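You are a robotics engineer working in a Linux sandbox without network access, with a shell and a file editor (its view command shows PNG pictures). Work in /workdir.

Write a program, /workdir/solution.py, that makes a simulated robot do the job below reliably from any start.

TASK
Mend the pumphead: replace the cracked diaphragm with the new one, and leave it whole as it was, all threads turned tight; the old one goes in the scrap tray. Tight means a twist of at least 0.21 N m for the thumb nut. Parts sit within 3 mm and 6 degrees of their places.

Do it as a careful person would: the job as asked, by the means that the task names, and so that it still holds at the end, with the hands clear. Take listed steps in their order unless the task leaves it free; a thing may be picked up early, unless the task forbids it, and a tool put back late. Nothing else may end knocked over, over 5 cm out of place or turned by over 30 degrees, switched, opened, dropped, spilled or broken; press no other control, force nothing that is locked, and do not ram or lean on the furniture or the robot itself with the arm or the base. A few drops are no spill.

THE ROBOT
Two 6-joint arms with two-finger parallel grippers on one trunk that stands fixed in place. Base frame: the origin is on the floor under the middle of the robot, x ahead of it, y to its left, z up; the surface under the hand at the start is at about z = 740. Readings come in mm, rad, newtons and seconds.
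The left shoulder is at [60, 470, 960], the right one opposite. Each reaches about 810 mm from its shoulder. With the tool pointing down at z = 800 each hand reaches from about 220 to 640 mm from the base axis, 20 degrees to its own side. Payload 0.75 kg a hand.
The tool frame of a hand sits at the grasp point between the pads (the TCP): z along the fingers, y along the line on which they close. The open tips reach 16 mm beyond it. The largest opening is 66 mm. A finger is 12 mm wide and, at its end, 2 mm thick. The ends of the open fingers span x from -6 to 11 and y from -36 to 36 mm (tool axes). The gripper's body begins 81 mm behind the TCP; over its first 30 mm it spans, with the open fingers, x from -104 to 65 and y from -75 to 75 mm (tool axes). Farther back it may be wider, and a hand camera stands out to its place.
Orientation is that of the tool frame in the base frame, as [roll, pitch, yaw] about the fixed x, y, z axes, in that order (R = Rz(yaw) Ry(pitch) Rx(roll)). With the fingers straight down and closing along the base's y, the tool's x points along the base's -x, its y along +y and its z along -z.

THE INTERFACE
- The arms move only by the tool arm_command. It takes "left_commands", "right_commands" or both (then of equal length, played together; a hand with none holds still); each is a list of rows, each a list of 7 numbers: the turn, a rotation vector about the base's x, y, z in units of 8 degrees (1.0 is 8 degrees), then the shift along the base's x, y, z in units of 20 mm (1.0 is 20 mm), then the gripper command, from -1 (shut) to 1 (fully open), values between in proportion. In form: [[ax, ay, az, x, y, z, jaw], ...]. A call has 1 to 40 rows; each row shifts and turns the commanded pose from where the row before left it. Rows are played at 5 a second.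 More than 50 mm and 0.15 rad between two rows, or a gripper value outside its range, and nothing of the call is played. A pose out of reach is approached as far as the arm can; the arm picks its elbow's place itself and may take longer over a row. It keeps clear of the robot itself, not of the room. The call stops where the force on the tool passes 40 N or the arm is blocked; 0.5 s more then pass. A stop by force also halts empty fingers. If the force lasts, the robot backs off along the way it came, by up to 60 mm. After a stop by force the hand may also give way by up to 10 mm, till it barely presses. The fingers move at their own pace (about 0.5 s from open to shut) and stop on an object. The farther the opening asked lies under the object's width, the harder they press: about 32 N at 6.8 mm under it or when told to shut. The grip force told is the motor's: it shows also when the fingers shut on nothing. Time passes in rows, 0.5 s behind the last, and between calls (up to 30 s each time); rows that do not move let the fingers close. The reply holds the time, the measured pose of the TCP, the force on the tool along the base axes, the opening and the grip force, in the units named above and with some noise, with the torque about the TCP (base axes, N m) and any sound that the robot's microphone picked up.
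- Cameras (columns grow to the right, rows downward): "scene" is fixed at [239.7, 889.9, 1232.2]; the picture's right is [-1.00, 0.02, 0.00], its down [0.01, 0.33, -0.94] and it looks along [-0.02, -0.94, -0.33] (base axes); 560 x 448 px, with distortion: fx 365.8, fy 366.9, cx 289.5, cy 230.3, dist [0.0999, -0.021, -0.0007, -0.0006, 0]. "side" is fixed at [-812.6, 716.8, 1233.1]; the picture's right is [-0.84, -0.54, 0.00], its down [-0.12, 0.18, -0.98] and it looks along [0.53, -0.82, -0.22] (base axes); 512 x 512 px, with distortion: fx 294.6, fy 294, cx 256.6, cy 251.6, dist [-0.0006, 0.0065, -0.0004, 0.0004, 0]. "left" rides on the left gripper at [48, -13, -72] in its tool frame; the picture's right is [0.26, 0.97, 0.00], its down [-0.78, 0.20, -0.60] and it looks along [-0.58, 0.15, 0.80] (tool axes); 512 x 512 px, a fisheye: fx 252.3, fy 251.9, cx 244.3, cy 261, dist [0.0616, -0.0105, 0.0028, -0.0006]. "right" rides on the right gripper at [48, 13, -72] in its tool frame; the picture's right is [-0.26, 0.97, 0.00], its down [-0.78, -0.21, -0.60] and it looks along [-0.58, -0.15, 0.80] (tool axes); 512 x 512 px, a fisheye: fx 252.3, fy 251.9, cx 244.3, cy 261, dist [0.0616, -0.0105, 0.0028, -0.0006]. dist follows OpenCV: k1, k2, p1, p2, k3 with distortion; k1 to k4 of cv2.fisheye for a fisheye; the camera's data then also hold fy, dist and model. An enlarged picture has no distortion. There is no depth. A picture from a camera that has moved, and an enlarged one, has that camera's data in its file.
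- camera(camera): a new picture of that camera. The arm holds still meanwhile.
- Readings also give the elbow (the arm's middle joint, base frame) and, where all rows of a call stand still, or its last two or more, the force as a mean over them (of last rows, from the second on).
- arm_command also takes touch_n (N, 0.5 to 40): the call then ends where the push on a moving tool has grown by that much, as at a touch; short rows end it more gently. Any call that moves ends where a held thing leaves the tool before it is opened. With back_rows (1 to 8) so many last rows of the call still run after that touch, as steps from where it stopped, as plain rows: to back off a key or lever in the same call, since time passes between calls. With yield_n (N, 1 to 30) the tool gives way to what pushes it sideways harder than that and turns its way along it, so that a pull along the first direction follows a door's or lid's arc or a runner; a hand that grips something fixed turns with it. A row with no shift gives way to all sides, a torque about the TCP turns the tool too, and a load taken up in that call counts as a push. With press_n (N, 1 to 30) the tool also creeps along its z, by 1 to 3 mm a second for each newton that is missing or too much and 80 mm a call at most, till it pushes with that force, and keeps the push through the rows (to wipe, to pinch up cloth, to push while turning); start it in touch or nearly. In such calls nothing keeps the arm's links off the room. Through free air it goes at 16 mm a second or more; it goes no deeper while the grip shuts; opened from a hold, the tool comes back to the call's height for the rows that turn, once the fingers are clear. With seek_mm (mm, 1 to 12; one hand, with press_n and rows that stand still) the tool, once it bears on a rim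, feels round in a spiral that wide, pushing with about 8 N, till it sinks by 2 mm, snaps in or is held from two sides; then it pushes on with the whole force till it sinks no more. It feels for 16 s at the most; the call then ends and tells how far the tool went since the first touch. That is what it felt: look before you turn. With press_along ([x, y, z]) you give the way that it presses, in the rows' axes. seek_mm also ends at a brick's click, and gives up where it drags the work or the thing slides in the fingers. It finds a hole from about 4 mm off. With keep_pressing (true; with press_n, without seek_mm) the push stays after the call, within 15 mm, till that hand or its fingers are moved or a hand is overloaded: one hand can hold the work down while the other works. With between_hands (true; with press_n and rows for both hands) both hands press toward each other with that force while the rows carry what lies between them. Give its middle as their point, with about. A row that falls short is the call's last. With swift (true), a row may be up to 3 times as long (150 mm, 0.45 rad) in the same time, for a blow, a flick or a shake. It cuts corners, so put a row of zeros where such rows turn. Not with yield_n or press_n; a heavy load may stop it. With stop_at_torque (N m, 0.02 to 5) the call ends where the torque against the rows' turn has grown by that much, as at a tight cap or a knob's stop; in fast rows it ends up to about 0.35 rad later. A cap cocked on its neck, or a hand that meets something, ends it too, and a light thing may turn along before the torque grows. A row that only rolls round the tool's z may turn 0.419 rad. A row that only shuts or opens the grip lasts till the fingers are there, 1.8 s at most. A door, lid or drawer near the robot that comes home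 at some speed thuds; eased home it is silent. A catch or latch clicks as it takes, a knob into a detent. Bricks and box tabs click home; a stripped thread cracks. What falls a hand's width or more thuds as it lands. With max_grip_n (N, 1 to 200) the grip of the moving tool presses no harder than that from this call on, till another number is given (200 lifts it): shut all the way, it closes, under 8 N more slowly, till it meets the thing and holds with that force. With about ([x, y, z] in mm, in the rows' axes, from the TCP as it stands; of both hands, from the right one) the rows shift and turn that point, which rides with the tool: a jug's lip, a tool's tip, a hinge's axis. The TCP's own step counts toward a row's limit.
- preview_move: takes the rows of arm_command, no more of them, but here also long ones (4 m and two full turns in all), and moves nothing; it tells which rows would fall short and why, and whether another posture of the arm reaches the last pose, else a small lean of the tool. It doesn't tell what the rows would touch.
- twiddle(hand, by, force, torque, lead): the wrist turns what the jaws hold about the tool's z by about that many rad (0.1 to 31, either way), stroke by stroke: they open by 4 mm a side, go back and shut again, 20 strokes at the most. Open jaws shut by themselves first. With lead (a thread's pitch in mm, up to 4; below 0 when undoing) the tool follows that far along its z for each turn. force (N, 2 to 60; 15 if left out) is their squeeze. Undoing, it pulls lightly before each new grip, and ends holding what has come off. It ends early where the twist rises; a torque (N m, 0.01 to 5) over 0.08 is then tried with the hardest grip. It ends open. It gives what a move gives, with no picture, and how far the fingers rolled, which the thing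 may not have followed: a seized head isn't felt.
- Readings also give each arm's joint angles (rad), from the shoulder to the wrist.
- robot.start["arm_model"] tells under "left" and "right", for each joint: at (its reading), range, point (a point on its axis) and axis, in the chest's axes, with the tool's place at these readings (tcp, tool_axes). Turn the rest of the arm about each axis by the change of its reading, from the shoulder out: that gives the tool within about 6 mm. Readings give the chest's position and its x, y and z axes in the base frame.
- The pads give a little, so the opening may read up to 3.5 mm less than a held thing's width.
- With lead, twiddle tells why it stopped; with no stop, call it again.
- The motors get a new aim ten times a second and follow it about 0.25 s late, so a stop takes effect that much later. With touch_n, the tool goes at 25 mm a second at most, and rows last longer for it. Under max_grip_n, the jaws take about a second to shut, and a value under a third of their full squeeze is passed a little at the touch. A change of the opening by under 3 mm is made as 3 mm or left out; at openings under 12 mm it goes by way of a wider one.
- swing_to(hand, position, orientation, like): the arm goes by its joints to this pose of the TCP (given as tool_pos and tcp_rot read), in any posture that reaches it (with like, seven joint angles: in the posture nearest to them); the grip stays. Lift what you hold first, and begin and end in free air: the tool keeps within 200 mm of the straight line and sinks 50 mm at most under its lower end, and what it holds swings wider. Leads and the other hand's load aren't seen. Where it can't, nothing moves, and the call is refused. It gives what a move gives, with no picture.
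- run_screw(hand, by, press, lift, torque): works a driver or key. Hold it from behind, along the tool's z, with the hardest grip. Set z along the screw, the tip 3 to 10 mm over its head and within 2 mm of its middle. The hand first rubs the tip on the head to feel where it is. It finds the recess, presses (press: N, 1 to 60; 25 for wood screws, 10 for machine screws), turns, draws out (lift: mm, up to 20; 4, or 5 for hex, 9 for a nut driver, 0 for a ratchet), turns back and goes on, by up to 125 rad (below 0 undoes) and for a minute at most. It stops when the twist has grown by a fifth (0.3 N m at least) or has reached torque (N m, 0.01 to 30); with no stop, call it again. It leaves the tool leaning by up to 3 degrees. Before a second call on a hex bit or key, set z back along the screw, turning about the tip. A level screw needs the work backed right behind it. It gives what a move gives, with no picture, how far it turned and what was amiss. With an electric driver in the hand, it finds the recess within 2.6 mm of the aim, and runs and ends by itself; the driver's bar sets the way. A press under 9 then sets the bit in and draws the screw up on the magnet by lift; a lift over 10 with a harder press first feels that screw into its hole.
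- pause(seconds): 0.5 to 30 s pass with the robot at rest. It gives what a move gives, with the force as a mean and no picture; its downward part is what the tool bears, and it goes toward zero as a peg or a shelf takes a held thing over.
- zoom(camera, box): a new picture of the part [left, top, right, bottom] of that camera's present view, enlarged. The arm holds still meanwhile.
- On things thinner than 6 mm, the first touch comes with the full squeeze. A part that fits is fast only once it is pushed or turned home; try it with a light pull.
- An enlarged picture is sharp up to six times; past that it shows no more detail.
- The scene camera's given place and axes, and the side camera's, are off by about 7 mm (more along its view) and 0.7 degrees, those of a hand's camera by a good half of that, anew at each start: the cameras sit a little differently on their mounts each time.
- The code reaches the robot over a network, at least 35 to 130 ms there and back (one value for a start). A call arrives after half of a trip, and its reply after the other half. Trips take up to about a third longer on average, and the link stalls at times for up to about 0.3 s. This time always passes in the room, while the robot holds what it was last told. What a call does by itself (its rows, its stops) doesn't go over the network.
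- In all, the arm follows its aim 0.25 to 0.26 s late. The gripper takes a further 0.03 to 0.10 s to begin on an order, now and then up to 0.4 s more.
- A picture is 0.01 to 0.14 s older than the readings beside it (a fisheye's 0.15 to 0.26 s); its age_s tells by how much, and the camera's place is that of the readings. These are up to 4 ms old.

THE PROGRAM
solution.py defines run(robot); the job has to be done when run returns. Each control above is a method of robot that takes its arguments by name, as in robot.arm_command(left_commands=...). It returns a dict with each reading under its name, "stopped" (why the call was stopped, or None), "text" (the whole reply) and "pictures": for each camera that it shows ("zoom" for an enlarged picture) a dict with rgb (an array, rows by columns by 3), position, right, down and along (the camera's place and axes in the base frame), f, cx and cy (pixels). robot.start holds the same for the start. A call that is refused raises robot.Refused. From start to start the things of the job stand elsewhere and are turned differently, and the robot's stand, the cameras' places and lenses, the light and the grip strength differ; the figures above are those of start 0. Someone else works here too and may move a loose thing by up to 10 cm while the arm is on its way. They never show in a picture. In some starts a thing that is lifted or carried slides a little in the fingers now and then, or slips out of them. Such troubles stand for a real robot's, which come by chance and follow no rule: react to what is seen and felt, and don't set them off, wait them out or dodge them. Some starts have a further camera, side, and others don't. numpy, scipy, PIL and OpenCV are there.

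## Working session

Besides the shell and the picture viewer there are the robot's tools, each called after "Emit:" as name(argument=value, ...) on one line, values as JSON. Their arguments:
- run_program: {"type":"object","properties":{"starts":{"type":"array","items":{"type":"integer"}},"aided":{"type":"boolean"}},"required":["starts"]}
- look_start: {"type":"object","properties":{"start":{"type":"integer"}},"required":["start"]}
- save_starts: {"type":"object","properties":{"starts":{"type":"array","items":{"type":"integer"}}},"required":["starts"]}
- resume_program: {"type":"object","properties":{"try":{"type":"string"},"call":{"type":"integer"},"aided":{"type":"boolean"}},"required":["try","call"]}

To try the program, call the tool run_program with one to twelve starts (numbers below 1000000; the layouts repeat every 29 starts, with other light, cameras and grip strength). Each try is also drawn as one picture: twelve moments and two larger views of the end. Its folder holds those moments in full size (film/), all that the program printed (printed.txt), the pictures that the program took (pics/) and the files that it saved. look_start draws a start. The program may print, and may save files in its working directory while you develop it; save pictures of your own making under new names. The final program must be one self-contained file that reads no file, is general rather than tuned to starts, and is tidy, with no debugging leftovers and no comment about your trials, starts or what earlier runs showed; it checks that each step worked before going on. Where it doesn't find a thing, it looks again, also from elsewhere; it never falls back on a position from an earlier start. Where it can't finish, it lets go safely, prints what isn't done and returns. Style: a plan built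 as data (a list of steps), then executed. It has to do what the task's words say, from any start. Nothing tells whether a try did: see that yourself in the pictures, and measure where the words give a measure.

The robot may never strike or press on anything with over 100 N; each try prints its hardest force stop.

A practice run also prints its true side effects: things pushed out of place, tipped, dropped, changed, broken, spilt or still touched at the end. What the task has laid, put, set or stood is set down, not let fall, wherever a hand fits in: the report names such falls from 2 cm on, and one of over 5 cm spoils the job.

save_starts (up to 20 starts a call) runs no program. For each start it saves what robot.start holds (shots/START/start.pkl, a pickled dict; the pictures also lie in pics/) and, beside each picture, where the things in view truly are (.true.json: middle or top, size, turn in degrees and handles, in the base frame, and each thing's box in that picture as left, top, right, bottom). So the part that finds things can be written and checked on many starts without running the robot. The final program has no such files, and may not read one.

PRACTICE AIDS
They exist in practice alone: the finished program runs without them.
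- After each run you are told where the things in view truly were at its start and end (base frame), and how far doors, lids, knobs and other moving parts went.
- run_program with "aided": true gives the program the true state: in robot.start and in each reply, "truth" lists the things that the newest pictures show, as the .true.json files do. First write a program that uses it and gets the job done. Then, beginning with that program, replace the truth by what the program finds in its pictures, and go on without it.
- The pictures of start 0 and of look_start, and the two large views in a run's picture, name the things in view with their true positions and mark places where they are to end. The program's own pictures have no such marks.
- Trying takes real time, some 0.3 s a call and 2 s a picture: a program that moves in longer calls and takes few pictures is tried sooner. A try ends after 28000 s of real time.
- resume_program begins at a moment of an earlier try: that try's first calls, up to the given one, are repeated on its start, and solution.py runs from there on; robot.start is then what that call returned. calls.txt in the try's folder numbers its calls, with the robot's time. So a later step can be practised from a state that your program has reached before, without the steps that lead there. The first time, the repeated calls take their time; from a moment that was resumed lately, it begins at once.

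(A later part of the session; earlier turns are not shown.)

```bash
cd /workdir/dev && cat head.py && cat arm.py
```

```text
"""Mends the pump head: takes it apart, swaps the cracked diaphragm for the new one and builds it up again."""

import functools
import itertools
from dataclasses import dataclass

import cv2
import numpy as np
from scipy import ndimage
from scipy.optimize import least_squares
from scipy.spatial import ConvexHull
from scipy.spatial.transform import Rotation


# ---------------------------------------------------------------- the arms

JOINTS = [0, 1, 3, 4, 5, 6]
STRETCH = 600.0
DECK_FRONT, DECK_TOP = 188.0, 858.0
TRAVEL_HEIGHT = 192.0
SLOW = 1.6  # mm a row, wherever something may be touched
JERK = np.array([0.3] * 3 + [0.0013] * 3)  # mm and rad by which any move may miss
# How far off they may be: the arm's stand, its joints' zeros, their bend under load and the camera's mount.
ERROR_SPREAD = np.r_[40, 40, 5, np.radians([0.5, 0.5, 8]), np.radians([0.1, 1, 1, 3, 2.5, 2]),
                     1e-6, 4e-3, 5e-3, 8e-3, 8e-3, 1e-6, 3, 3, 4, np.radians([0.3, 0.3, 0.3])]


class Trouble(Exception):
    """A step did not come out as it should."""


def require(condition, complaint):
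    if not condition:
        raise Trouble(complaint)


def turn_between(a, b, axis):
    return np.arctan2(np.cross(a, b) @ axis, a @ b - (a @ axis) * (b @ axis))


class Arm:
    """One arm with its hand and camera. Its poses are true ones, in the frame that the pump had at first."""

    def __init__(self, robot, side):
        self.robot, self.side = robot, side
        model = robot.start["arm_model"][side]
        chest = np.array(robot.start["chest position"])
        self.zero = np.array(model["at"])[JOINTS]
        self.limits = np.array(model["range"])[JOINTS]
        self.pivots = np.array(model["point"])[JOINTS] + chest
        self.axes = unit(np.array(model["axis"])[JOINTS])
        self.tool = frame(model["tcp"] + chest, rot(rotvec(np.array(model["tool_axes"]).T)))
        if self.axes[5] @ self.tool[:3, 2] > 0:
            self.axes[5], self.zero[5] = -self.axes[5], -self.zero[5]
        self.hand_length = np.linalg.norm(self.tool[:3, 3] - self.pivots[4])
        self.read(robot.start)
        self.aim = self.chain(self.q)[0]
        self.drift = np.zeros(6)
        self.jaw = 1.0
        self.told_mount = inv(self.aim) @ Picture(robot.start["pictures"][side]).told
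        self.stand = frame(-UP * BENCH_HEIGHT)
        self.errors = np.zeros(len(ERROR_SPREAD))
        self.pump_views, self.finger_views = [], []
        self.outward = np.sign(self.pivots[1, 1])
        self.home = inv(self.stand) @ self.upright([330, 400 * self.outward, 290])
        self.at_home = False
        self.part = self.held = None
        self.headroom = np.full(GRID.shape[:2], TRAVEL_HEIGHT)

    def read(self, reply):
        told = frame(reply[f"{self.side}_tool_pos"],
                     Rotation.from_euler("xyz", reply[f"{self.side}_tcp_rot"]).as_matrix())
        self.q = self.unchain(told)
        self.opening = reply[f"{self.side}_grip_width"]
        self.torque = -told[:3, 2] @ reply[f"{self.side}_wrist_torque"]
        self.force = reply[f"{self.side}_contact_force"]  # dev
        return reply

    def chain(self, q):
        """The tool's pose and the joints' pivots and axes at these readings, in the base frame."""
        T, pivots, axes = np.eye(4), [], []
        for pivot, axis, angle in zip(self.pivots, self.axes, q - self.zero):
            pivots.append(apply(T, pivot))
            axes.append(T[:3, :3] @ axis)
            R = rot(axis * angle)
            T = T @ frame(pivot - R @ pivot, R)
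        return T @ self.tool, np.array(pivots), np.array(axes)

    def unchain(self, T):
        """The readings at which the tool has this pose in the base frame, elbow up."""
        a, (_, shoulder, elbow, _, wrist, _) = self.axes, self.pivots
        move = T @ inv(self.tool)
        goal, upper, fore = apply(move, wrist) - shoulder, elbow - shoulder, wrist - elbow
        cosine = (goal @ goal - upper @ upper - fore @ fore) / (2 * np.sqrt((upper @ upper) * (fore @ fore)))
        d = np.zeros(6)
        d[2] = np.arccos(np.clip(cosine, -1, 1)) - turn_between(upper, fore, a[2])
        d[0] = turn_between(wrist - shoulder, goal, a[0])
        d[1] = turn_between(upper + rot(a[2] * d[2]) @ fore, rot(-a[0] * d[0]) @ goal, a[1])
        rest = (rot(a[0] * d[0]) @ rot(a[1] * d[1]) @ rot(a[2] * d[2])).T @ move[:3, :3]
        bend = turn_between(a[3], a[5], a[4])
        d[4] = np.sign(bend) * np.arccos(np.clip(a[3] @ rest @ a[5], -1, 1)) - bend
        d[3] = turn_between(rot(a[4] * d[4]) @ a[5], rest @ a[5], a[3])
        d[5] = turn_between(a[4], (rot(a[3] * d[3]) @ rot(a[4] * d[4])).T @ rest @ a[4], a[5])
        return (self.zero + d + np.pi) % (2 * np.pi) - np.pi

    @property
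    def base(self):
        return motion(self.errors[:6]) @ self.stand

    @property
    def mount(self):
        return motion(self.errors[18:]) @ self.told_mount

    @property
    def shoulder(self):
        return apply(self.base, self.pivots[1])

    @property
    def pose(self):
        return self.place(self.q)

    def load(self, q):
        """About the torque that the arm's weight puts on each joint."""
        T, pivots, axes = self.chain(q)
        lumps = (np.array([pivots[1], pivots[2], pivots[4]]) + [pivots[2], pivots[4], T[:3, 3]]) / 2
        levers = np.array([(lumps[first:] - pivot).sum(0) for first, pivot in zip((0, 0, 1, 2, 2, 2), pivots)])
        return 0.008 * (levers[:, 0] * axes[:, 1] - levers[:, 1] * axes[:, 0])

    def misreading(self, q):
        """How far the joints truly are from their readings: an offset, and a bend under load."""
        return self.errors[6:12] + self.errors[12:18] * self.load(q)

    def softness(self, q):
        """How far each joint sags from its aim, and the play that friction leaves to either side of that."""
        load = self.load(q)[1]
        return np.array([[0, 1.5 + 2.45 * load, 7.5, 0, 0, 0], [2.0, 3 + 1.7 * load, 9, 3.5, 4, 2]]) * 1e-3

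    def place(self, q):
        return self.base @ self.chain(q + self.misreading(q))[0]

    def joints_for(self, T):
        true = self.unchain(inv(self.base) @ T)
        return true - self.misreading(true - self.misreading(true))

    def distance(self, T):
        return np.linalg.norm((T[:3, 3] - self.shoulder)[:2])

    def stretch(self, T):
        return np.linalg.norm(T[:3, 3] - self.hand_length * T[:3, 2] - self.shoulder)

    def reaches(self, T, opening, spare=0):
        """Whether the joints allow the pose, with the hand clear of the robot's own deck."""
        if self.stretch(T) > STRETCH:
            return False
        q = self.joints_for(T)
        x, _, z = apply(self.chain(q)[0], hand_points(opening)).T
        return not ((x < DECK_FRONT + spare) & (z < DECK_TOP)).any() and (np.abs(q - self.limits.mean(1))
                                                                  < np.ptp(self.limits, axis=1) / 2 - 0.14).all()

    def upright(self, position, roll=0.0):
        """The pose with the fingers down at a place; at no roll, the camera is on the shoulder's side."""
        x = rot(UP * roll) @ unit((self.shoulder - position) * [1, 1, 0])
        return frame(position, np.array([x, np.cross(-UP, x), -UP]).T)

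    def leaned(self, T, limit=STRETCH - 12):
        """The pose, leaning about the fingers' pads toward the shoulder just as far as the arm's reach needs."""
        pads = apply(T, UP * 11)
        step = frame(pads, rot(unit(np.cross(UP, self.shoulder - pads)) * np.radians(0.25))) @ frame(-pads)
        for _ in range(200):
            if self.stretch(T) < limit:
                break
            T = step @ T
        return T

    def lookout(self, position, roll=0.0):
        """A pose high over a place, or as near to that as the arm gets."""
        away = (position - self.shoulder) * [1, 1, 0]
        x, y, z = position = position + unit(away) * np.clip(np.linalg.norm(away), 260, 620) - away
        return self.leaned(self.upright([x, y, max(z, self.headroom[cell(position)])], roll), 580)

    def calibrate(self):
        """Fit the arm's and the camera's errors to all sightings of the pump and of the fingers."""
        def misfit(x):
            self.errors = x * ERROR_SPREAD
            mount = self.mount
            return np.concatenate([x] + [w @ twist(self.place(q) @ mount @ T) for q, T, w in self.pump_views]
                                  + [w @ twist(mount @ T) for T, w in self.finger_views])

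        misfit(least_squares(misfit, self.errors / ERROR_SPREAD, loss="soft_l1", f_scale=3, max_nfev=25).x)

    def look(self, check_mount=False):
        self.read(self.robot.pause(seconds=0.5))
        pic = Picture(self.robot.camera(camera=self.side)["pictures"][self.side])
        if check_mount:
            shifts = [np.zeros(3)] if self.finger_views else np.vstack([np.zeros(3), 5 * np.eye(3), -5 * np.eye(3)])
            fit = best_fit(Fit(pic, fingers(self.opening, DARK), inv(self.mount) @ frame(shift), (4, 4, 4, 0.3, 0.3, 0.3),
                               reaches=(14, 10, 6, 4, 2), prior=inv(self.mount)) for shift in shifts)
            if fit.share > 0.8:
                self.finger_views.append((fit.pose, fit.trust(0.3, 0.001)))
                self.calibrate()
            note("fingers", self.side, fit.share)  # dev
        keep("look", (WHO(), self.side, self.pose, self.mount, self.opening))  # dev
        return View(pic, self.pose @ self.mount, [(fingers(self.opening), inv(self.mount))])

    def play(self, rows, **options):
        """Tells whether the rows ran to their end; any stop but one that was asked for is trouble."""
        for first in range(0, len(rows), 40):
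            commands = [[float(v) for v in (*row, self.jaw)] for row in rows[first:first + 40]]
            reply = self.read(self.robot.arm_command(**{f"{self.side}_commands": commands}, **options))
            if reply["stopped"] or "out of reach" in reply["text"]:
                self.aim = self.chain(self.q - self.softness(self.q)[0] - self.drift)[0]
                if "stop_at_torque" in options and "torque" in (reply["stopped"] or ""):
                    return False
                raise Trouble(reply["stopped"] or f"the {self.side} arm fell short")
        return True

    def send(self, aims):
        """Lead the robot's aim through these joint readings."""
        rows = []
        for aim in aims:
            T = self.chain(aim)[0]
            row = np.r_[rotvec(T @ inv(self.aim)) / np.radians(8), (T[:3, 3] - self.aim[:3, 3]) / 20]
            parts = int(max(np.linalg.norm(row[:3]) / 1.05, np.linalg.norm(row[3:]) / 2.4)) + 1
            rows += [row / parts] * parts
            self.aim = T
        self.at_home = False
        self.play(rows)

    def follow(self, path, gain=1.0, free=True, relax=True):
        """Go through joint readings, each joint's aim leading by its play; in free air, learn from the miss."""
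        start = before = self.q
        aims = []
        for q in path:
            way = np.sign(q - before) * ramp(np.abs(q - before), 1e-4, 4e-4)
            sag, play = self.softness(q)
            middle = q - sag - self.drift
            aims.append(middle + gain * way * play)
            before = q
        self.send(aims + [aims[-1], middle if relax else aims[-1]])
        if free:
            moved = np.sign(self.q - start) * (np.abs(self.q - start) > 1e-3)
            miss = self.q - q + np.where(way == 0, moved, np.sign(way) - gain * way) * play
            self.drift += 0.3 * miss / max(np.abs(miss).max() / 0.025, 1) * ((np.abs(way) == 1) | (moved != 0))

    def move(self, *goals, step=20.0, **manner):
        """Go along straight lines through the goals; the wrist rolls within its range."""
        T, q, path = self.pose, self.q, []
        for goal in goals:
            end = self.joints_for(goal)
            count = int(max(np.linalg.norm(goal[:3, 3] - T[:3, 3]) / step, abs(end[5] - q[5]) / 0.13,
                            np.linalg.norm(goal[:3, 2] - T[:3, 2]) / 0.06)) + 1
            for t in np.linspace(0, 1, count + 1)[1:]:
                between = T + t * (goal - T)
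                z = unit(between[:3, 2])
                x = unit(np.cross(T[:3, 1], z))
                joints = self.joints_for(frame(between[:3, 3], np.array([x, np.cross(z, x), z]).T))
                path.append(np.r_[joints[:5], q[5] + t * (end[5] - q[5])])
            T, q = goal, end
        self.follow(path, **manner)

    def press(self, goal, step=SLOW):
        """Go slowly toward a pose, in touch or not; tells how far above it the hand stays."""
        self.move(self.leaned(goal, STRETCH), step=step, free=False)
        return self.pose[2, 3] - goal[2, 3]

    def aloft(self, T, height=TRAVEL_HEIGHT):
        return self.leaned(raised(T, max(height - T[2, 3], 0)))

    def travel(self, goal):
        """Go to a pose over the top of everything, unless it is close by."""
        here = self.pose
        near = np.linalg.norm((goal - here)[:2, 3]) < 15 and abs(self.joints_for(goal)[5] - self.q[5]) < 0.2
        height = self.headroom[cell(np.linspace(here[:3, 3], goal[:3, 3]))].max()
        self.move(*([] if near else [self.aloft(here, height), self.aloft(goal, height)]), goal)

    def go_home(self):
        """Swing aside; from then on, the robot's aim is known exactly."""
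        if not self.at_home:
            if tilt(-self.pose) > 70:
                self.move(self.pose @ frame(UP * -70), step=5, free=False)
                self.move(self.base @ self.home)
            if self.pose[2, 3] < TRAVEL_HEIGHT + 40:
                self.move(self.aloft(self.pose), self.aloft(self.pose, TRAVEL_HEIGHT + 60))
            self.read(self.robot.swing_to(hand=self.side, position=self.home[:3, 3].tolist(),
                                          orientation=Rotation.from_matrix(self.home[:3, :3]).as_euler("xyz").tolist()))
            self.aim, self.drift, self.at_home = self.home, np.zeros(6), True

    def settle(self, goal, across=0.6, height=1.0, angle=0.7, tries=6):
        """Close in on a pose, each time with only those joints whose help outweighs their jerk."""
        weight = 1 / np.r_[across, across, height, np.radians([angle, angle, angle / 2])]
        for _ in range(tries):
            T = self.pose
            error = weight * np.r_[goal[:3, 3] - T[:3, 3], rotvec(goal @ inv(T))]
            if max(np.linalg.norm(error[:2]), *np.abs(error)) < 1:
                return
            if np.abs(self.joints_for(goal) - self.q).max() > 0.05:
                self.move(goal, step=SLOW)
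                continue
            nudged = [self.place(self.q + d) for d in np.eye(6) * 1e-4]
            J = np.array([weight * np.r_[N[:3, 3] - T[:3, 3], rotvec(N @ inv(T))] for N in nudged]).T / 1e-4
            jerks = np.linalg.solve(J, np.diag(weight * JERK))
            choices = []
            for used in list(itertools.product((0, 1), repeat=6))[1:]:
                A = J * used
                step = np.linalg.solve(A.T @ A + 400 * np.eye(6), A.T @ error)
                choices.append((np.sum((A @ step - error) ** 2) + 400 * step @ step + np.sum((A @ jerks) ** 2), step))
            self.follow([self.q + min(choices, key=lambda choice: choice[0])[1]], gain=0.9)

    def grip(self, opening, force=200):
        self.jaw = opening / 33 - 1
        self.play(np.zeros((3, 6)), max_grip_n=force)

    def roll(self, by, pace=0.36, **options):
        """Turn only the wrist's last joint; seen from above, a positive angle is anticlockwise."""
        count = int(abs(by) / pace) + 1
        turn = -self.aim[:3, 2] * by
        self.aim = frame(self.aim[:3, 3], rot(turn) @ self.aim[:3, :3])
        return self.play([np.r_[turn / count / np.radians(8), 0, 0, 0]] * count, **options)

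    def roll_to(self, angle, pace=0.36, **options):
        return self.roll(angle - self.unchain(self.aim)[5], pace, **options)
```

```bash
cd /workdir/dev && sed -n 1,440p job.py
```

```text
# ---------------------------------------------------------------- the workplace

STROKE = 2.8  # rad of wrist roll to either side
THREAD_RUN = 7.5  # mm that a nut rises before it is free
TIGHT = 0.33  # N m as read: the 0.21 asked for, the wrist's own friction and a margin
MEETING = (340, 0, 1050)  # where the hands meet, in the base frame
SEARCH = [0.4 * np.sqrt(max(k - 2, 0)) * np.array([np.cos(2.4 * k), np.sin(2.4 * k), 0]) for k in range(28)]


# A part's height, and what it is like when it lies upside down: its shape, and how wide and how high it is gripped.
UPTURNED = {NUT: (17, UPTURNED_NUT, 29, 8), COVER: (16, COVER, 56, 7.2), PLATE: (20, PLATE, 56, 7.5),
            OLD_DIAPHRAGM: (25, UPTURNED_OLD, 48, 12), NEW_DIAPHRAGM: (25, UPTURNED_NEW, 48, 12)}


@dataclass(eq=False)
class Part:
    """A loose part: its seat on the pump, the height at which it enters that, and how it is gripped."""
    name: str
    shape: Shape
    seat: np.ndarray
    entry: float
    width: float
    grip_height: float
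    pads: tuple
    roll: float = 0.0
    seated: bool = True
    astray: bool = False
    upturned: bool = False
    place: np.ndarray = None
    berth: np.ndarray = None
    arm: Arm = None

    def __post_init__(self):
        self.nominal = self.seat[2, 3]
        self.height, *self.other_side = UPTURNED[self.shape]

    def turn_over(self):
        """Describe the part from its other side; gives the new frame's pose in the old one."""
        this_side = self.shape, self.width, self.grip_height
        (self.shape, self.width, self.grip_height), self.other_side = self.other_side, this_side
        self.upturned = not self.upturned
        return frame(UP * self.height, rot([np.pi, 0, 0]))

    @property
    def shapes(self):
        return self.shape, self.other_side[0]

    @property
    def round(self):
        return self.shape.turns == 1

    @property
    def opening(self):
        return min(round(self.width) + 14, 66)

    def grasp(self, pitch=0.0, turn=0.0, shift=0.0):
        """The tool's pose in the part's frame; the fingers close along the part's x, unless turned."""
        R = rot(UP * turn) @ np.array([[0, 1, 0], [1, 0, 0], [0, 0, -1]]) @ rot([0, pitch, 0])
        return frame([0, shift, self.grip_height + 4 * abs(pitch)], R) @ frame(-np.array(self.pads))

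    def squared(self, held):
        """Its pose in the tool's frame, once the pads have centred it and turned it square to them."""
        x, z = np.array([0, 1 if self.round else np.sign(held[1, 0]), 0]), unit(held[:3, 2] * [1, 0, 1])
        middle = apply(held, UP * self.grip_height) * [1, 0, 1]
        return frame(middle, np.array([x, np.cross(z, x), z]).T) @ frame(-UP * self.grip_height)

    def footprint(self):
        """Points on the bench under the part and the open fingers."""
        cells = GRID[::2, ::2].reshape(-1, 2)
        cells = cells[np.linalg.norm(cells, axis=1) < 80]
        near = np.min([s.distance(np.insert(cells, 2, 11, axis=1)) for s in self.shape.solids], axis=0) < 3
        return cells[near | (np.linalg.norm(cells, axis=1) < self.opening / 2 + 6)]


def joined(cells, known):
    """Those of the cells that hang together with the known ones."""
    patches = ndimage.label(cells)[0]
    return cells & (np.bincount(patches[known], minlength=patches.max() + 1) > 30)[patches]


def level(T):
    return frame(T[:3, 3], rot(UP * np.arctan2(T[1, 0], T[0, 0])))


def standing(pump):
    """The pump's pose, set level on the bench with its head where it was seen."""
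    return frame(apply(pump, UP * 100) * [1, 1, 0], level(pump)[:3, :3])


class Workplace:
    """What is known of the bench and of the things on it, and the looking that keeps it up to date."""

    def __init__(self, robot):
        self.troubles = (Trouble, robot.Refused)
        self.arms = [Arm(robot, "left"), Arm(robot, "right")]
        self.pump, self.tray = np.eye(4), None
        self.views, self.blocked = [], []
        self.bare = self.heights = None
        self.parts = {part.name: part for part in [
            Part("motor-side nut", NUT, frame([0, STUDS[1], 130]), STUD_TOP, 29, 11.5, (0.3, 0, 10.5)),
            Part("outer nut", NUT, frame([0, STUDS[0], 130]), STUD_TOP, 29, 11.5, (0.3, 0, 10.5)),
            Part("head cover", COVER, frame(UP * 114), STUD_TOP, 56, 7.2, (3.5, 0, 12)),
            Part("valve plate", PLATE, frame(UP * 94), STUD_TOP, 56, 7.5, (3.5, 0, 12)),
            Part("cracked diaphragm", OLD_DIAPHRAGM, frame(UP * 81), 91, 20, 19.5, (3.5, 0, 12), np.pi / 2),
            Part("new diaphragm", NEW_DIAPHRAGM, frame(UP * 81), 91, 20, 19.5, (3.5, 0, 12), np.pi / 2, seated=False)]}

    def things(self, but=None):
        """The solids and poses of all that stands on the bench, but for a part and those that sit above it."""
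        parts = [(p.shape.solids, p.place) for p in self.parts.values()
                 if p is not but and p.place is not None and not (but and p.seated and p.nominal > but.nominal)]
        return [(PUMP, self.pump)] + parts + ([] if self.tray is None else [(TRAY_WALLS, self.tray)])

    def other(self, arm):
        return self.arms[arm is self.arms[0]]

    def use(self, arm):
        self.other(arm).go_home()
        return arm

    def nearest(self, T):
        return min(self.arms, key=lambda arm: arm.distance(T))

    def find_pump(self):
        for roll, y, arm in itertools.product((0, 1.3, -1.3, 2.6), (60, 220), self.arms):
            T = self.use(arm).upright([400, y * arm.outward, 300], roll)
            arm.move(frame(T[:3, 3], rot(0.45 * unit(np.cross(UP, arm.shoulder - T[:3, 3]))) @ T[:3, :3]))
            for fit in arm.look(check_mount=True).search([WHOLE_PUMP], spread=(20, 20, 20, 4, 4, 8)):
                note("pump", fit.share, fit.count, twist(fit.place) * D)  # dev
                if fit.share > 0.72 and fit.count > 150:
                    return standing(fit.place)
        raise Trouble("the pump is not in sight")

    def get_bearings(self, arm):
        """Look at the pump from several sides, to learn where this hand truly is."""
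        toward = unit(self.use(arm).shoulder * [1, 1, 0])
        for back, aside, height, roll in ((150, 0, 250, 0), (40, 0, 215, 1), (130, 90, 205, 0.5), (130, -90, 205, -0.5),
                                          (40, 0, 215, -1), (20, 0, 230, -2.6), (20, 0, 230, 2.6)):
            arm.move(arm.lookout(toward * back + np.cross(UP, toward) * aside + UP * height, roll))
            view = arm.look(check_mount=True)
            rough = len(arm.pump_views) < 2
            fit = view.fit(WHOLE_PUMP.solids, view.roughly(WHOLE_PUMP.solids, self.pump),
                           (20, 20, 20, 4, 4, 5) if rough else (6, 6, 6, 1, 1, 1), reaches=(14, 10, 8, 6, 4, 2.5, 2))
            note("bearings", arm.side, fit.share, fit.count, twist(fit.place) * D)  # dev
            if fit.share > 0.62 and fit.count > 100:
                arm.pump_views.append((arm.q, fit.pose, fit.trust(0.5, 0.002)))
                arm.calibrate()
                self.views.append(View(view.pic, arm.pose @ arm.mount, view.hand))
        note(arm.errors[18:] * D, np.degrees(arm.errors[6:12]))  # dev
        require(len(arm.pump_views) >= 4 and arm.finger_views, f"the {arm.side} hand could not get its bearings")

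    def map_bench(self):
        """Where the bench is bare, and how tall the things behind the pump may be that hide it."""
        gap = PUMP[0].distance(np.insert(GRID, 2, 8, axis=-1))
        beside = (gap > 15) & (gap < 50)
        bare = joined(sum(joined(view.plain_cells(), beside) for view in self.views) >= 2, beside)
        columns = beside.any(0) & bare.any(0)
        require(columns.any(), "no free bench is in sight")
        bare[:int(np.median(bare[:, columns].argmax(0)))] = False
        self.bare = bare
        unknown = ~bare & (GRID @ self.arms[0].base[:2, 0] > 0) & (gap > 30)
        if self.tray is not None:
            unknown &= TRAY.solids[0].distance(apply(inv(self.tray), np.insert(GRID, 2, 8, axis=-1))) > 20
        depth = CELL * ndimage.distance_transform_edt(unknown)
        self.heights = np.where(depth > 28, np.minimum(2.5 * depth, 270), 0)
        for arm in self.arms:
            arm.headroom = np.maximum(ndimage.maximum_filter(self.heights, 33) + 30, TRAVEL_HEIGHT)

    def survey(self):
        """Find the pump, the scrap tray, the new diaphragm and the free bench."""
        self.views = []
        for arm in self.arms:
            arm.stand, arm.pump_views = frame(-UP * BENCH_HEIGHT), []
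            arm.errors[:18] = 0
            arm.go_home()
        pump = self.find_pump()
        for arm in self.arms:
            arm.stand = inv(pump) @ arm.stand
        for arm in sorted(self.arms, key=lambda arm: -arm.distance(self.pump)):
            self.get_bearings(arm)
        for part in self.parts.values():
            part.place = part.seat if part.seated else None
        self.map_bench()
        self.tray = self.seek([TRAY], "scrap tray", self.pump, self.views)
        new = self.parts["new diaphragm"]
        new.place = self.seek([new.shape], new.name, self.pump, self.views)
        self.map_bench()

    def look_over(self, T, roll=0.0, height=TRAVEL_HEIGHT):
        arm = self.use(self.nearest(T))
        arm.travel(arm.lookout(np.r_[T[:2, 3], height], roll))
        if arm.jaw < 1 and not arm.part:
            arm.grip(66)
        return arm.look()

    def check_pump(self):
        """Look whether the pump has been shifted, and follow it if so."""
        seated = [part for part in self.parts.values() if part.seated]
        solids = PUMP + [solid.moved(part.seat[:3, 3]) for part in seated for solid in part.shape.solids]
        for roll in (0, 1.3, -1.3, 2.6):
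            view = self.look_over(self.pump, roll, 260)
            guesses = [self.pump] + [view.roughly(solids, spun(self.pump, a)) for a in np.linspace(-0.5, 0.5, 7)]
            fit = best_fit(view.fit(solids, T, (20, 20, 10, 3, 3, 6), reaches=(14, 10, 8, 6, 4, 2.5, 2)) for T in guesses)
            note("check pump", fit.share, fit.count, twist(fit.place) * D)  # dev
            if fit.share > 0.62 and fit.count > 100:
                shift = standing(fit.place) @ inv(self.pump)
                if np.abs(twist(shift) * [1, 1, 1, 60, 60, 60]).max() > 2:
                    self.pump = shift @ self.pump
                    for part in seated:
                        part.place = shift @ part.place
                return
        raise Trouble("the pump is not in sight")

    def seek(self, shapes, name, near, views=(), floors=(0,), but=None):
        """Find a thing in these views, else from more and more places; a look from right above must confirm it."""
        def lookouts():
            yield from views
            for radius, count in ((0, 2), (130, 4), (270, 6)):
                for k in range(count):
                    angle = 2 * np.pi * k / count
                    yield self.look_over(frame(near[:3, 3] + rot(UP * angle) @ [0, radius, 0]), 2.2 * (k % 2))

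        others = self.things(but)
        ruled_out = [T[:3, 3] for solids, T in others if any(solids is shape.solids for shape in shapes)]
        for view in lookouts():
            for floor in floors:
                for fit in view.search(shapes, floor, others):
                    note("seen", name, fit.share, fit.count, fit.place[:3, 3], tilt(fit.place))  # dev
                    if fit.share > 0.68 and all(np.linalg.norm(fit.place[:3, 3] - p) > 15 for p in ruled_out):
                        for again in self.look_over(fit.place).search(shapes, floor, others):
                            note("again", name, again.share, again.count, again.place[:3, 3], tilt(again.place))  # dev
                            if again.share > 0.62 and np.linalg.norm((again.place - fit.place)[:3, 3]) < 20:
                                return again.place
                        ruled_out.append(fit.place[:3, 3])
        raise Trouble(f"the {name} is not in sight")

    def locate(self, part):
        """Find a part that has gone astray: at its seat, if it was last near that, else anywhere."""
        seat = self.pump @ part.seat
        if np.linalg.norm((part.place - seat)[:2, 3]) < 60 and not part.upturned:
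            view = self.look_over(seat)
            fit = best_fit(view.fit(solids, raised(seat, height), (6, 6, 6, 6, 6, 6), self.things(part))
                           for height in np.linspace(0, part.entry - part.nominal, 5)
                           for solids in (part.shape.solids, part.shape.afar or part.shape.sunk))
            note("at seat?", part.name, fit.share, fit.count, fit.place[:3, 3], tilt(fit.place), TRUE(part))  # dev
            if fit.share > 0.62 and fit.count > 20:
                part.place, part.astray = fit.place, False
                part.seated = np.linalg.norm((fit.place - seat)[:2, 3]) < 3.5 and tilt(fit.place) < 8
                return
        part.seated = False
        self.examine(part, self.seek(part.shapes, part.name, part.place, floors=(0, part.nominal), but=part))

    def look_at(self, T, side, height=TRAVEL_HEIGHT):
        """A slanted look at a place, from the side that this vector points to."""
        T = frame(side) @ T
        return self.look_over(T, np.clip(turn_between(self.nearest(T).shoulder - T[:3, 3], side, UP), -2.6, 2.6), height)

    def examine(self, part, place):
        """Tell from four sides which way up and which way round the part lies."""
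        middle = apply(place, UP * part.height / 2)
        floor = frame([*middle[:2], max(middle[2] - part.height, 0) if tilt(place) > 12 else place[2, 3]], level(place)[:3, :3])
        views = [self.look_at(floor, 75 * spun(floor, k * np.pi / 2)[:3, 0]) for k in range(4)]
        options = []
        for shape, turn in itertools.product(part.shapes, [0] if part.round else [0, np.pi]):
            fits = [view.resting(shape, spun(floor, turn), self.things(part)) for view in views]
            options.append((sum(fit.count * (1 - 0.4 / fit.share) for fit in fits if fit.count), shape, best_fit(fits).place))
        note("examine", part.name, part.upturned, [(round(o[0]), round(tilt(o[2]))) for o in options], TRUE(part))  # dev
        _, shape, part.place = max(options, key=lambda option: option[0])
        part.astray = False
        if shape is not part.shape:
            part.turn_over()

    def sight(self, arm, part, holder=None):
        """Take a close look at a part where it is thought to be."""
        view = arm.look()
        lean = 0.7 if part.seated else 6 if tilt(part.place) > 8 else 2
        guess = level(part.place) if part.seated else part.place
        solids, others = part.shape.solids, self.things(part)
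        if part.seated and part.shape.sunk:
            solids, others = part.shape.sunk, [(STUD_SOLIDS, self.pump)]
        if holder:
            others = [(fingers(holder.opening)[1:], guess @ inv(holder.held))]
        shifts = np.vstack([np.zeros(3), 6 * np.eye(3), -6 * np.eye(3)])[:7 if holder else 1]
        fit = best_fit(view.fit(solids, frame(shift) @ guess, (5, 5, 4, lean, lean, 3), others,
                                reaches=(14, 10, 6, 4, 2.5, 2), either_way=bool(holder)) for shift in shifts)
        note("sight", part.name, fit.share, fit.count, fit.place[:3, 3], tilt(fit.place), TRUE(part))  # dev
        part.astray = fit.share < (0.33 if part.seated else 0.5) or fit.count < 20
        require(not part.astray, f"the {part.name} is not where it was")
        part.place = fit.place

    def sight_held(self, arm, margin=0.08):
        """See whether the part has slid in the fingers: a new pose must fit better by the margin. Gives its pose."""
        part, view = arm.part, arm.look()
        require(arm.opening > part.width - 6, f"the {part.name} slipped out of the fingers")
        middle = frame(UP * part.grip_height)
        fit_from = functools.partial(view.fit, [solid.moved(-middle[:3, 3]) for solid in part.shape.solids],
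                                     spread=(0.3, 2, 2, 4, 0.5, 0.3), others=self.things(), either_way=True)
        kept = fit_from(arm.pose @ arm.held @ middle, spread=[0.1] * 6, reaches=(2.5, 2))
        guess = arm.pose @ part.squared(arm.held) @ middle
        fit = fit_from(guess)
        if fit.share < 0.7:
            fit = best_fit(fit_from(guess @ motion(np.array([0, y, z, pitch, 0, 0])))
                           for y, z, pitch in itertools.product((0, -5, 5), (0, -4, -8, 4), (0, -0.2, 0.2)))
        before = arm.held  # dev
        if fit.share > max(0.5, kept.share + margin):
            arm.held = inv(arm.pose) @ fit.place @ inv(middle)
        note("held", part.name, kept.share, fit.share, fit.count, "" if before is arm.held else twist(inv(before @ middle) @ arm.held @ middle) * D, "at", (arm.pose @ arm.held)[:3, 3], tilt(arm.pose @ arm.held), TRUE(part))  # dev
        return arm.pose @ arm.held

    def cost(self, arm, T, part, rise=20, spare=0):
        """How awkward it is for the hand to be at this pose, with so many mm to spare, and to rise from it."""
        if not (arm.reaches(T, part.opening, spare) and arm.stretch(raised(T, rise)) < STRETCH - 2 - spare):
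            return np.inf
        local = hand_points(part.opening)
        points, margin = apply(T, local), np.minimum(0.5 + 0.12 * (16 - local[:, 2]), 10)
        room = points[:, 2]
        for solids, place in self.things(part):
            if np.linalg.norm((place - T)[:2, 3]) < (320 if solids is PUMP else 215):
                inside = apply(inv(place), points)
                room = np.min([room] + [solid.distance(inside) - spare for solid in solids], axis=0)
        if (room < margin).any():
            return np.inf
        setbacks = sum(np.abs((T - other)[:3] * [35, 35, 35, 1]).max() < 15 for other in self.blocked)
        return (3 * max((self.heights[cell(points)] - points[:, 2]).max(), 0) + 8 * max(2 - (room / margin).min(), 0)
                + 0.3 * max(arm.stretch(raised(T, rise)) - 570, 0) + 2 * abs(abs(arm.joints_for(T)[5]) - part.roll)
                + 20 * setbacks)

    def easiest(self, arm, part, place, grasp, rise=20, spare=0):
        """The least cost of holding the part at a place, and its pose then: a round part may be spun."""
        options = [spun(place, a) for a in np.arange(24) * np.pi / 12] if part.round else [place]
        return min(((self.cost(arm, T @ grasp, part, rise, spare), T) for T in options), key=lambda option: option[0])

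    def spots(self, part, arms):
        """Free places on the bench for the part within reach of these arms, the best first."""
        bare = self.bare.copy()
        for other in self.parts.values():
            place = other.berth if other.seated else other.place
            if other is not part and place is not None and place[2, 3] < 8:
                taken = np.ones_like(bare)
                taken[cell(apply(place, np.insert(other.footprint(), 2, 11, axis=1)))] = False
                bare &= CELL * ndimage.distance_transform_edt(taken) > (22 if other.shape is NEW_DIAPHRAGM else 8)
        room = CELL * ndimage.distance_transform_edt(np.pad(bare, 1))[1:-1, 1:-1]
        places = GRID[::4, ::4][room[::4, ::4] > 25]
        reach = np.array([np.linalg.norm(places - arm.shoulder[:2], axis=1) for arm in arms])
        effort = 0.1 * np.linalg.norm(places, axis=1) + 0.4 * (np.maximum(reach - 550, 0) + np.maximum(300 - reach, 0)).sum(0)
        options = []
        for angle in [0] if part.round else np.arange(-5, 7) * np.pi / 6:
            R = rot(UP * angle)
            clear = room[cell(places[:, None] + part.footprint() @ R[:2, :2].T)].min(1)
            options += [(e - 1.5 * min(c, 22) + 3 * abs(angle), frame([*p, 0], R))
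                        for p, e, c, r in zip(places, effort, clear, reach.max(0)) if c > 5 and r < 592]
        spots = []
        for _, T in sorted(options, key=lambda option: option[0]):
            if all(np.abs((T - other)[:3] * [150, 150, 150, 1]).max() > 15 for other in spots):
                spots.append(T)
                yield T
        cover = self.parts["head cover"]
        under = cover.berth if cover.seated else cover.place
        if part.shape is PLATE and under is not None:
            yield raised(level(under), 16)

    def find_berth(self, part, arm, grasp, takers=()):
        """Where the arm can lay the part down with this grasp and the takers can get at it; None if nowhere."""
        for limit, spare in ((30, 4), (150, 4), (150, 0)):
            for spot in self.spots(part, [arm, *takers]):
                cost, place = self.easiest(arm, part, spot, grasp, spare=spare)
                if cost < limit and all(any(self.easiest(taker, part, spot, part.grasp(turn=turn), spare=spare)[0] < limit
                                            for turn in (0, np.pi)) for taker in takers):
                    note("spot", part.name, arm.side, cost, twist(place) * D)  # dev
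                    return place
        return None


# ---------------------------------------------------------------- the work

class Job(Workplace):
    def choose(self, part, arms, place=None, rise=20):
        """The best arm and pose to grip the part with, such that it can be laid at the place; None if there's none."""
        pitches = np.radians([0, 9, -9, 18, -18, 28, -28] if part.round else [0, 7, -7, 14, -14])
        turns, shifts = [0] if part.round else [0, np.pi], [0] if part.round or place is not None else [0, 20, -20, 38, -38]
        if tilt(part.place) > 60:
            pitches = np.radians([40, -40, 48, -48, 56, -56])
        if part.shape is NUT and place is not None:
            pitches, place = [0], None
        best, least = None, np.inf
        for shift, arm, pitch, turn in itertools.product(shifts, arms, pitches, turns):
            grasp, cost = part.grasp(pitch, turn, shift), 30 * abs(pitch) + 2 * abs(shift)
            if cost < least:
                taking, T = self.easiest(arm, part, part.place, grasp, self.way_out(part) if part.seated else 20)
                cost += taking
            if cost < least and place is not None:
                cost += self.easiest(arm, part, place, grasp, rise)[0]
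            if cost < least:
                best, least = (arm, inv(part.place) @ T @ grasp), cost
        note("choose", part.name, least, best and (best[0].side, tilt(-best[1]), best[0].joints_for(part.place @ best[1])[5]))  # dev
        return best

    def reserve(self, part):
        """Give the part an arm and a berth on the bench; a diaphragm may have to change hands there."""
        arms = sorted(self.arms, key=lambda arm: arm.distance(part.seat))
        for arm in arms[:1] if part.round else arms:
            choice = self.choose(part, [arm])
            if choice:
                part.berth = self.find_berth(part, *choice, arms[1:] if part.shape is OLD_DIAPHRAGM else ())
                if part.berth is not None:
                    part.arm = arm
                    return True
        return False

    def share_out(self):
        """Before anything comes off, make sure that there is room for all of it."""
        *nuts, cover, plate, old, _ = self.parts.values()
        for order in ([old, cover, *nuts, plate], [cover, old, *nuts, plate], [cover, *nuts, plate]):
            for part in self.parts.values():
                part.arm, part.berth = self.nearest(part.seat), None
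            if all(self.reserve(part) for part in order):
                return
        raise Trouble("there is no room for the parts")

    @staticmethod
    def way_out(part):
        return part.entry - part.nominal + 11

    def close_on(self, arm, part, force=200):
        arm.grip(0, force)
        require(abs(arm.opening - part.width) < 4, f"the fingers missed the {part.name}")

    def note_seat(self, arm, part):
        """Remember where this very hand finds the gripped part seated."""
        self.sight(arm, part)
        seen = inv(self.pump) @ part.place
        if part.shape is NUT:
            part.seat = frame([*(0.6 * part.seat + 0.4 * seen)[:2, 3], part.nominal])
        elif abs(seen[2, 3] - part.nominal) < 2:
            part.seat = frame(seen[:3, 3]) if part.round else seen

    def take(self, arm, part):
        """The part is in the fingers now."""
        arm.part, arm.held = part, part.squared(inv(arm.pose) @ part.place)
```

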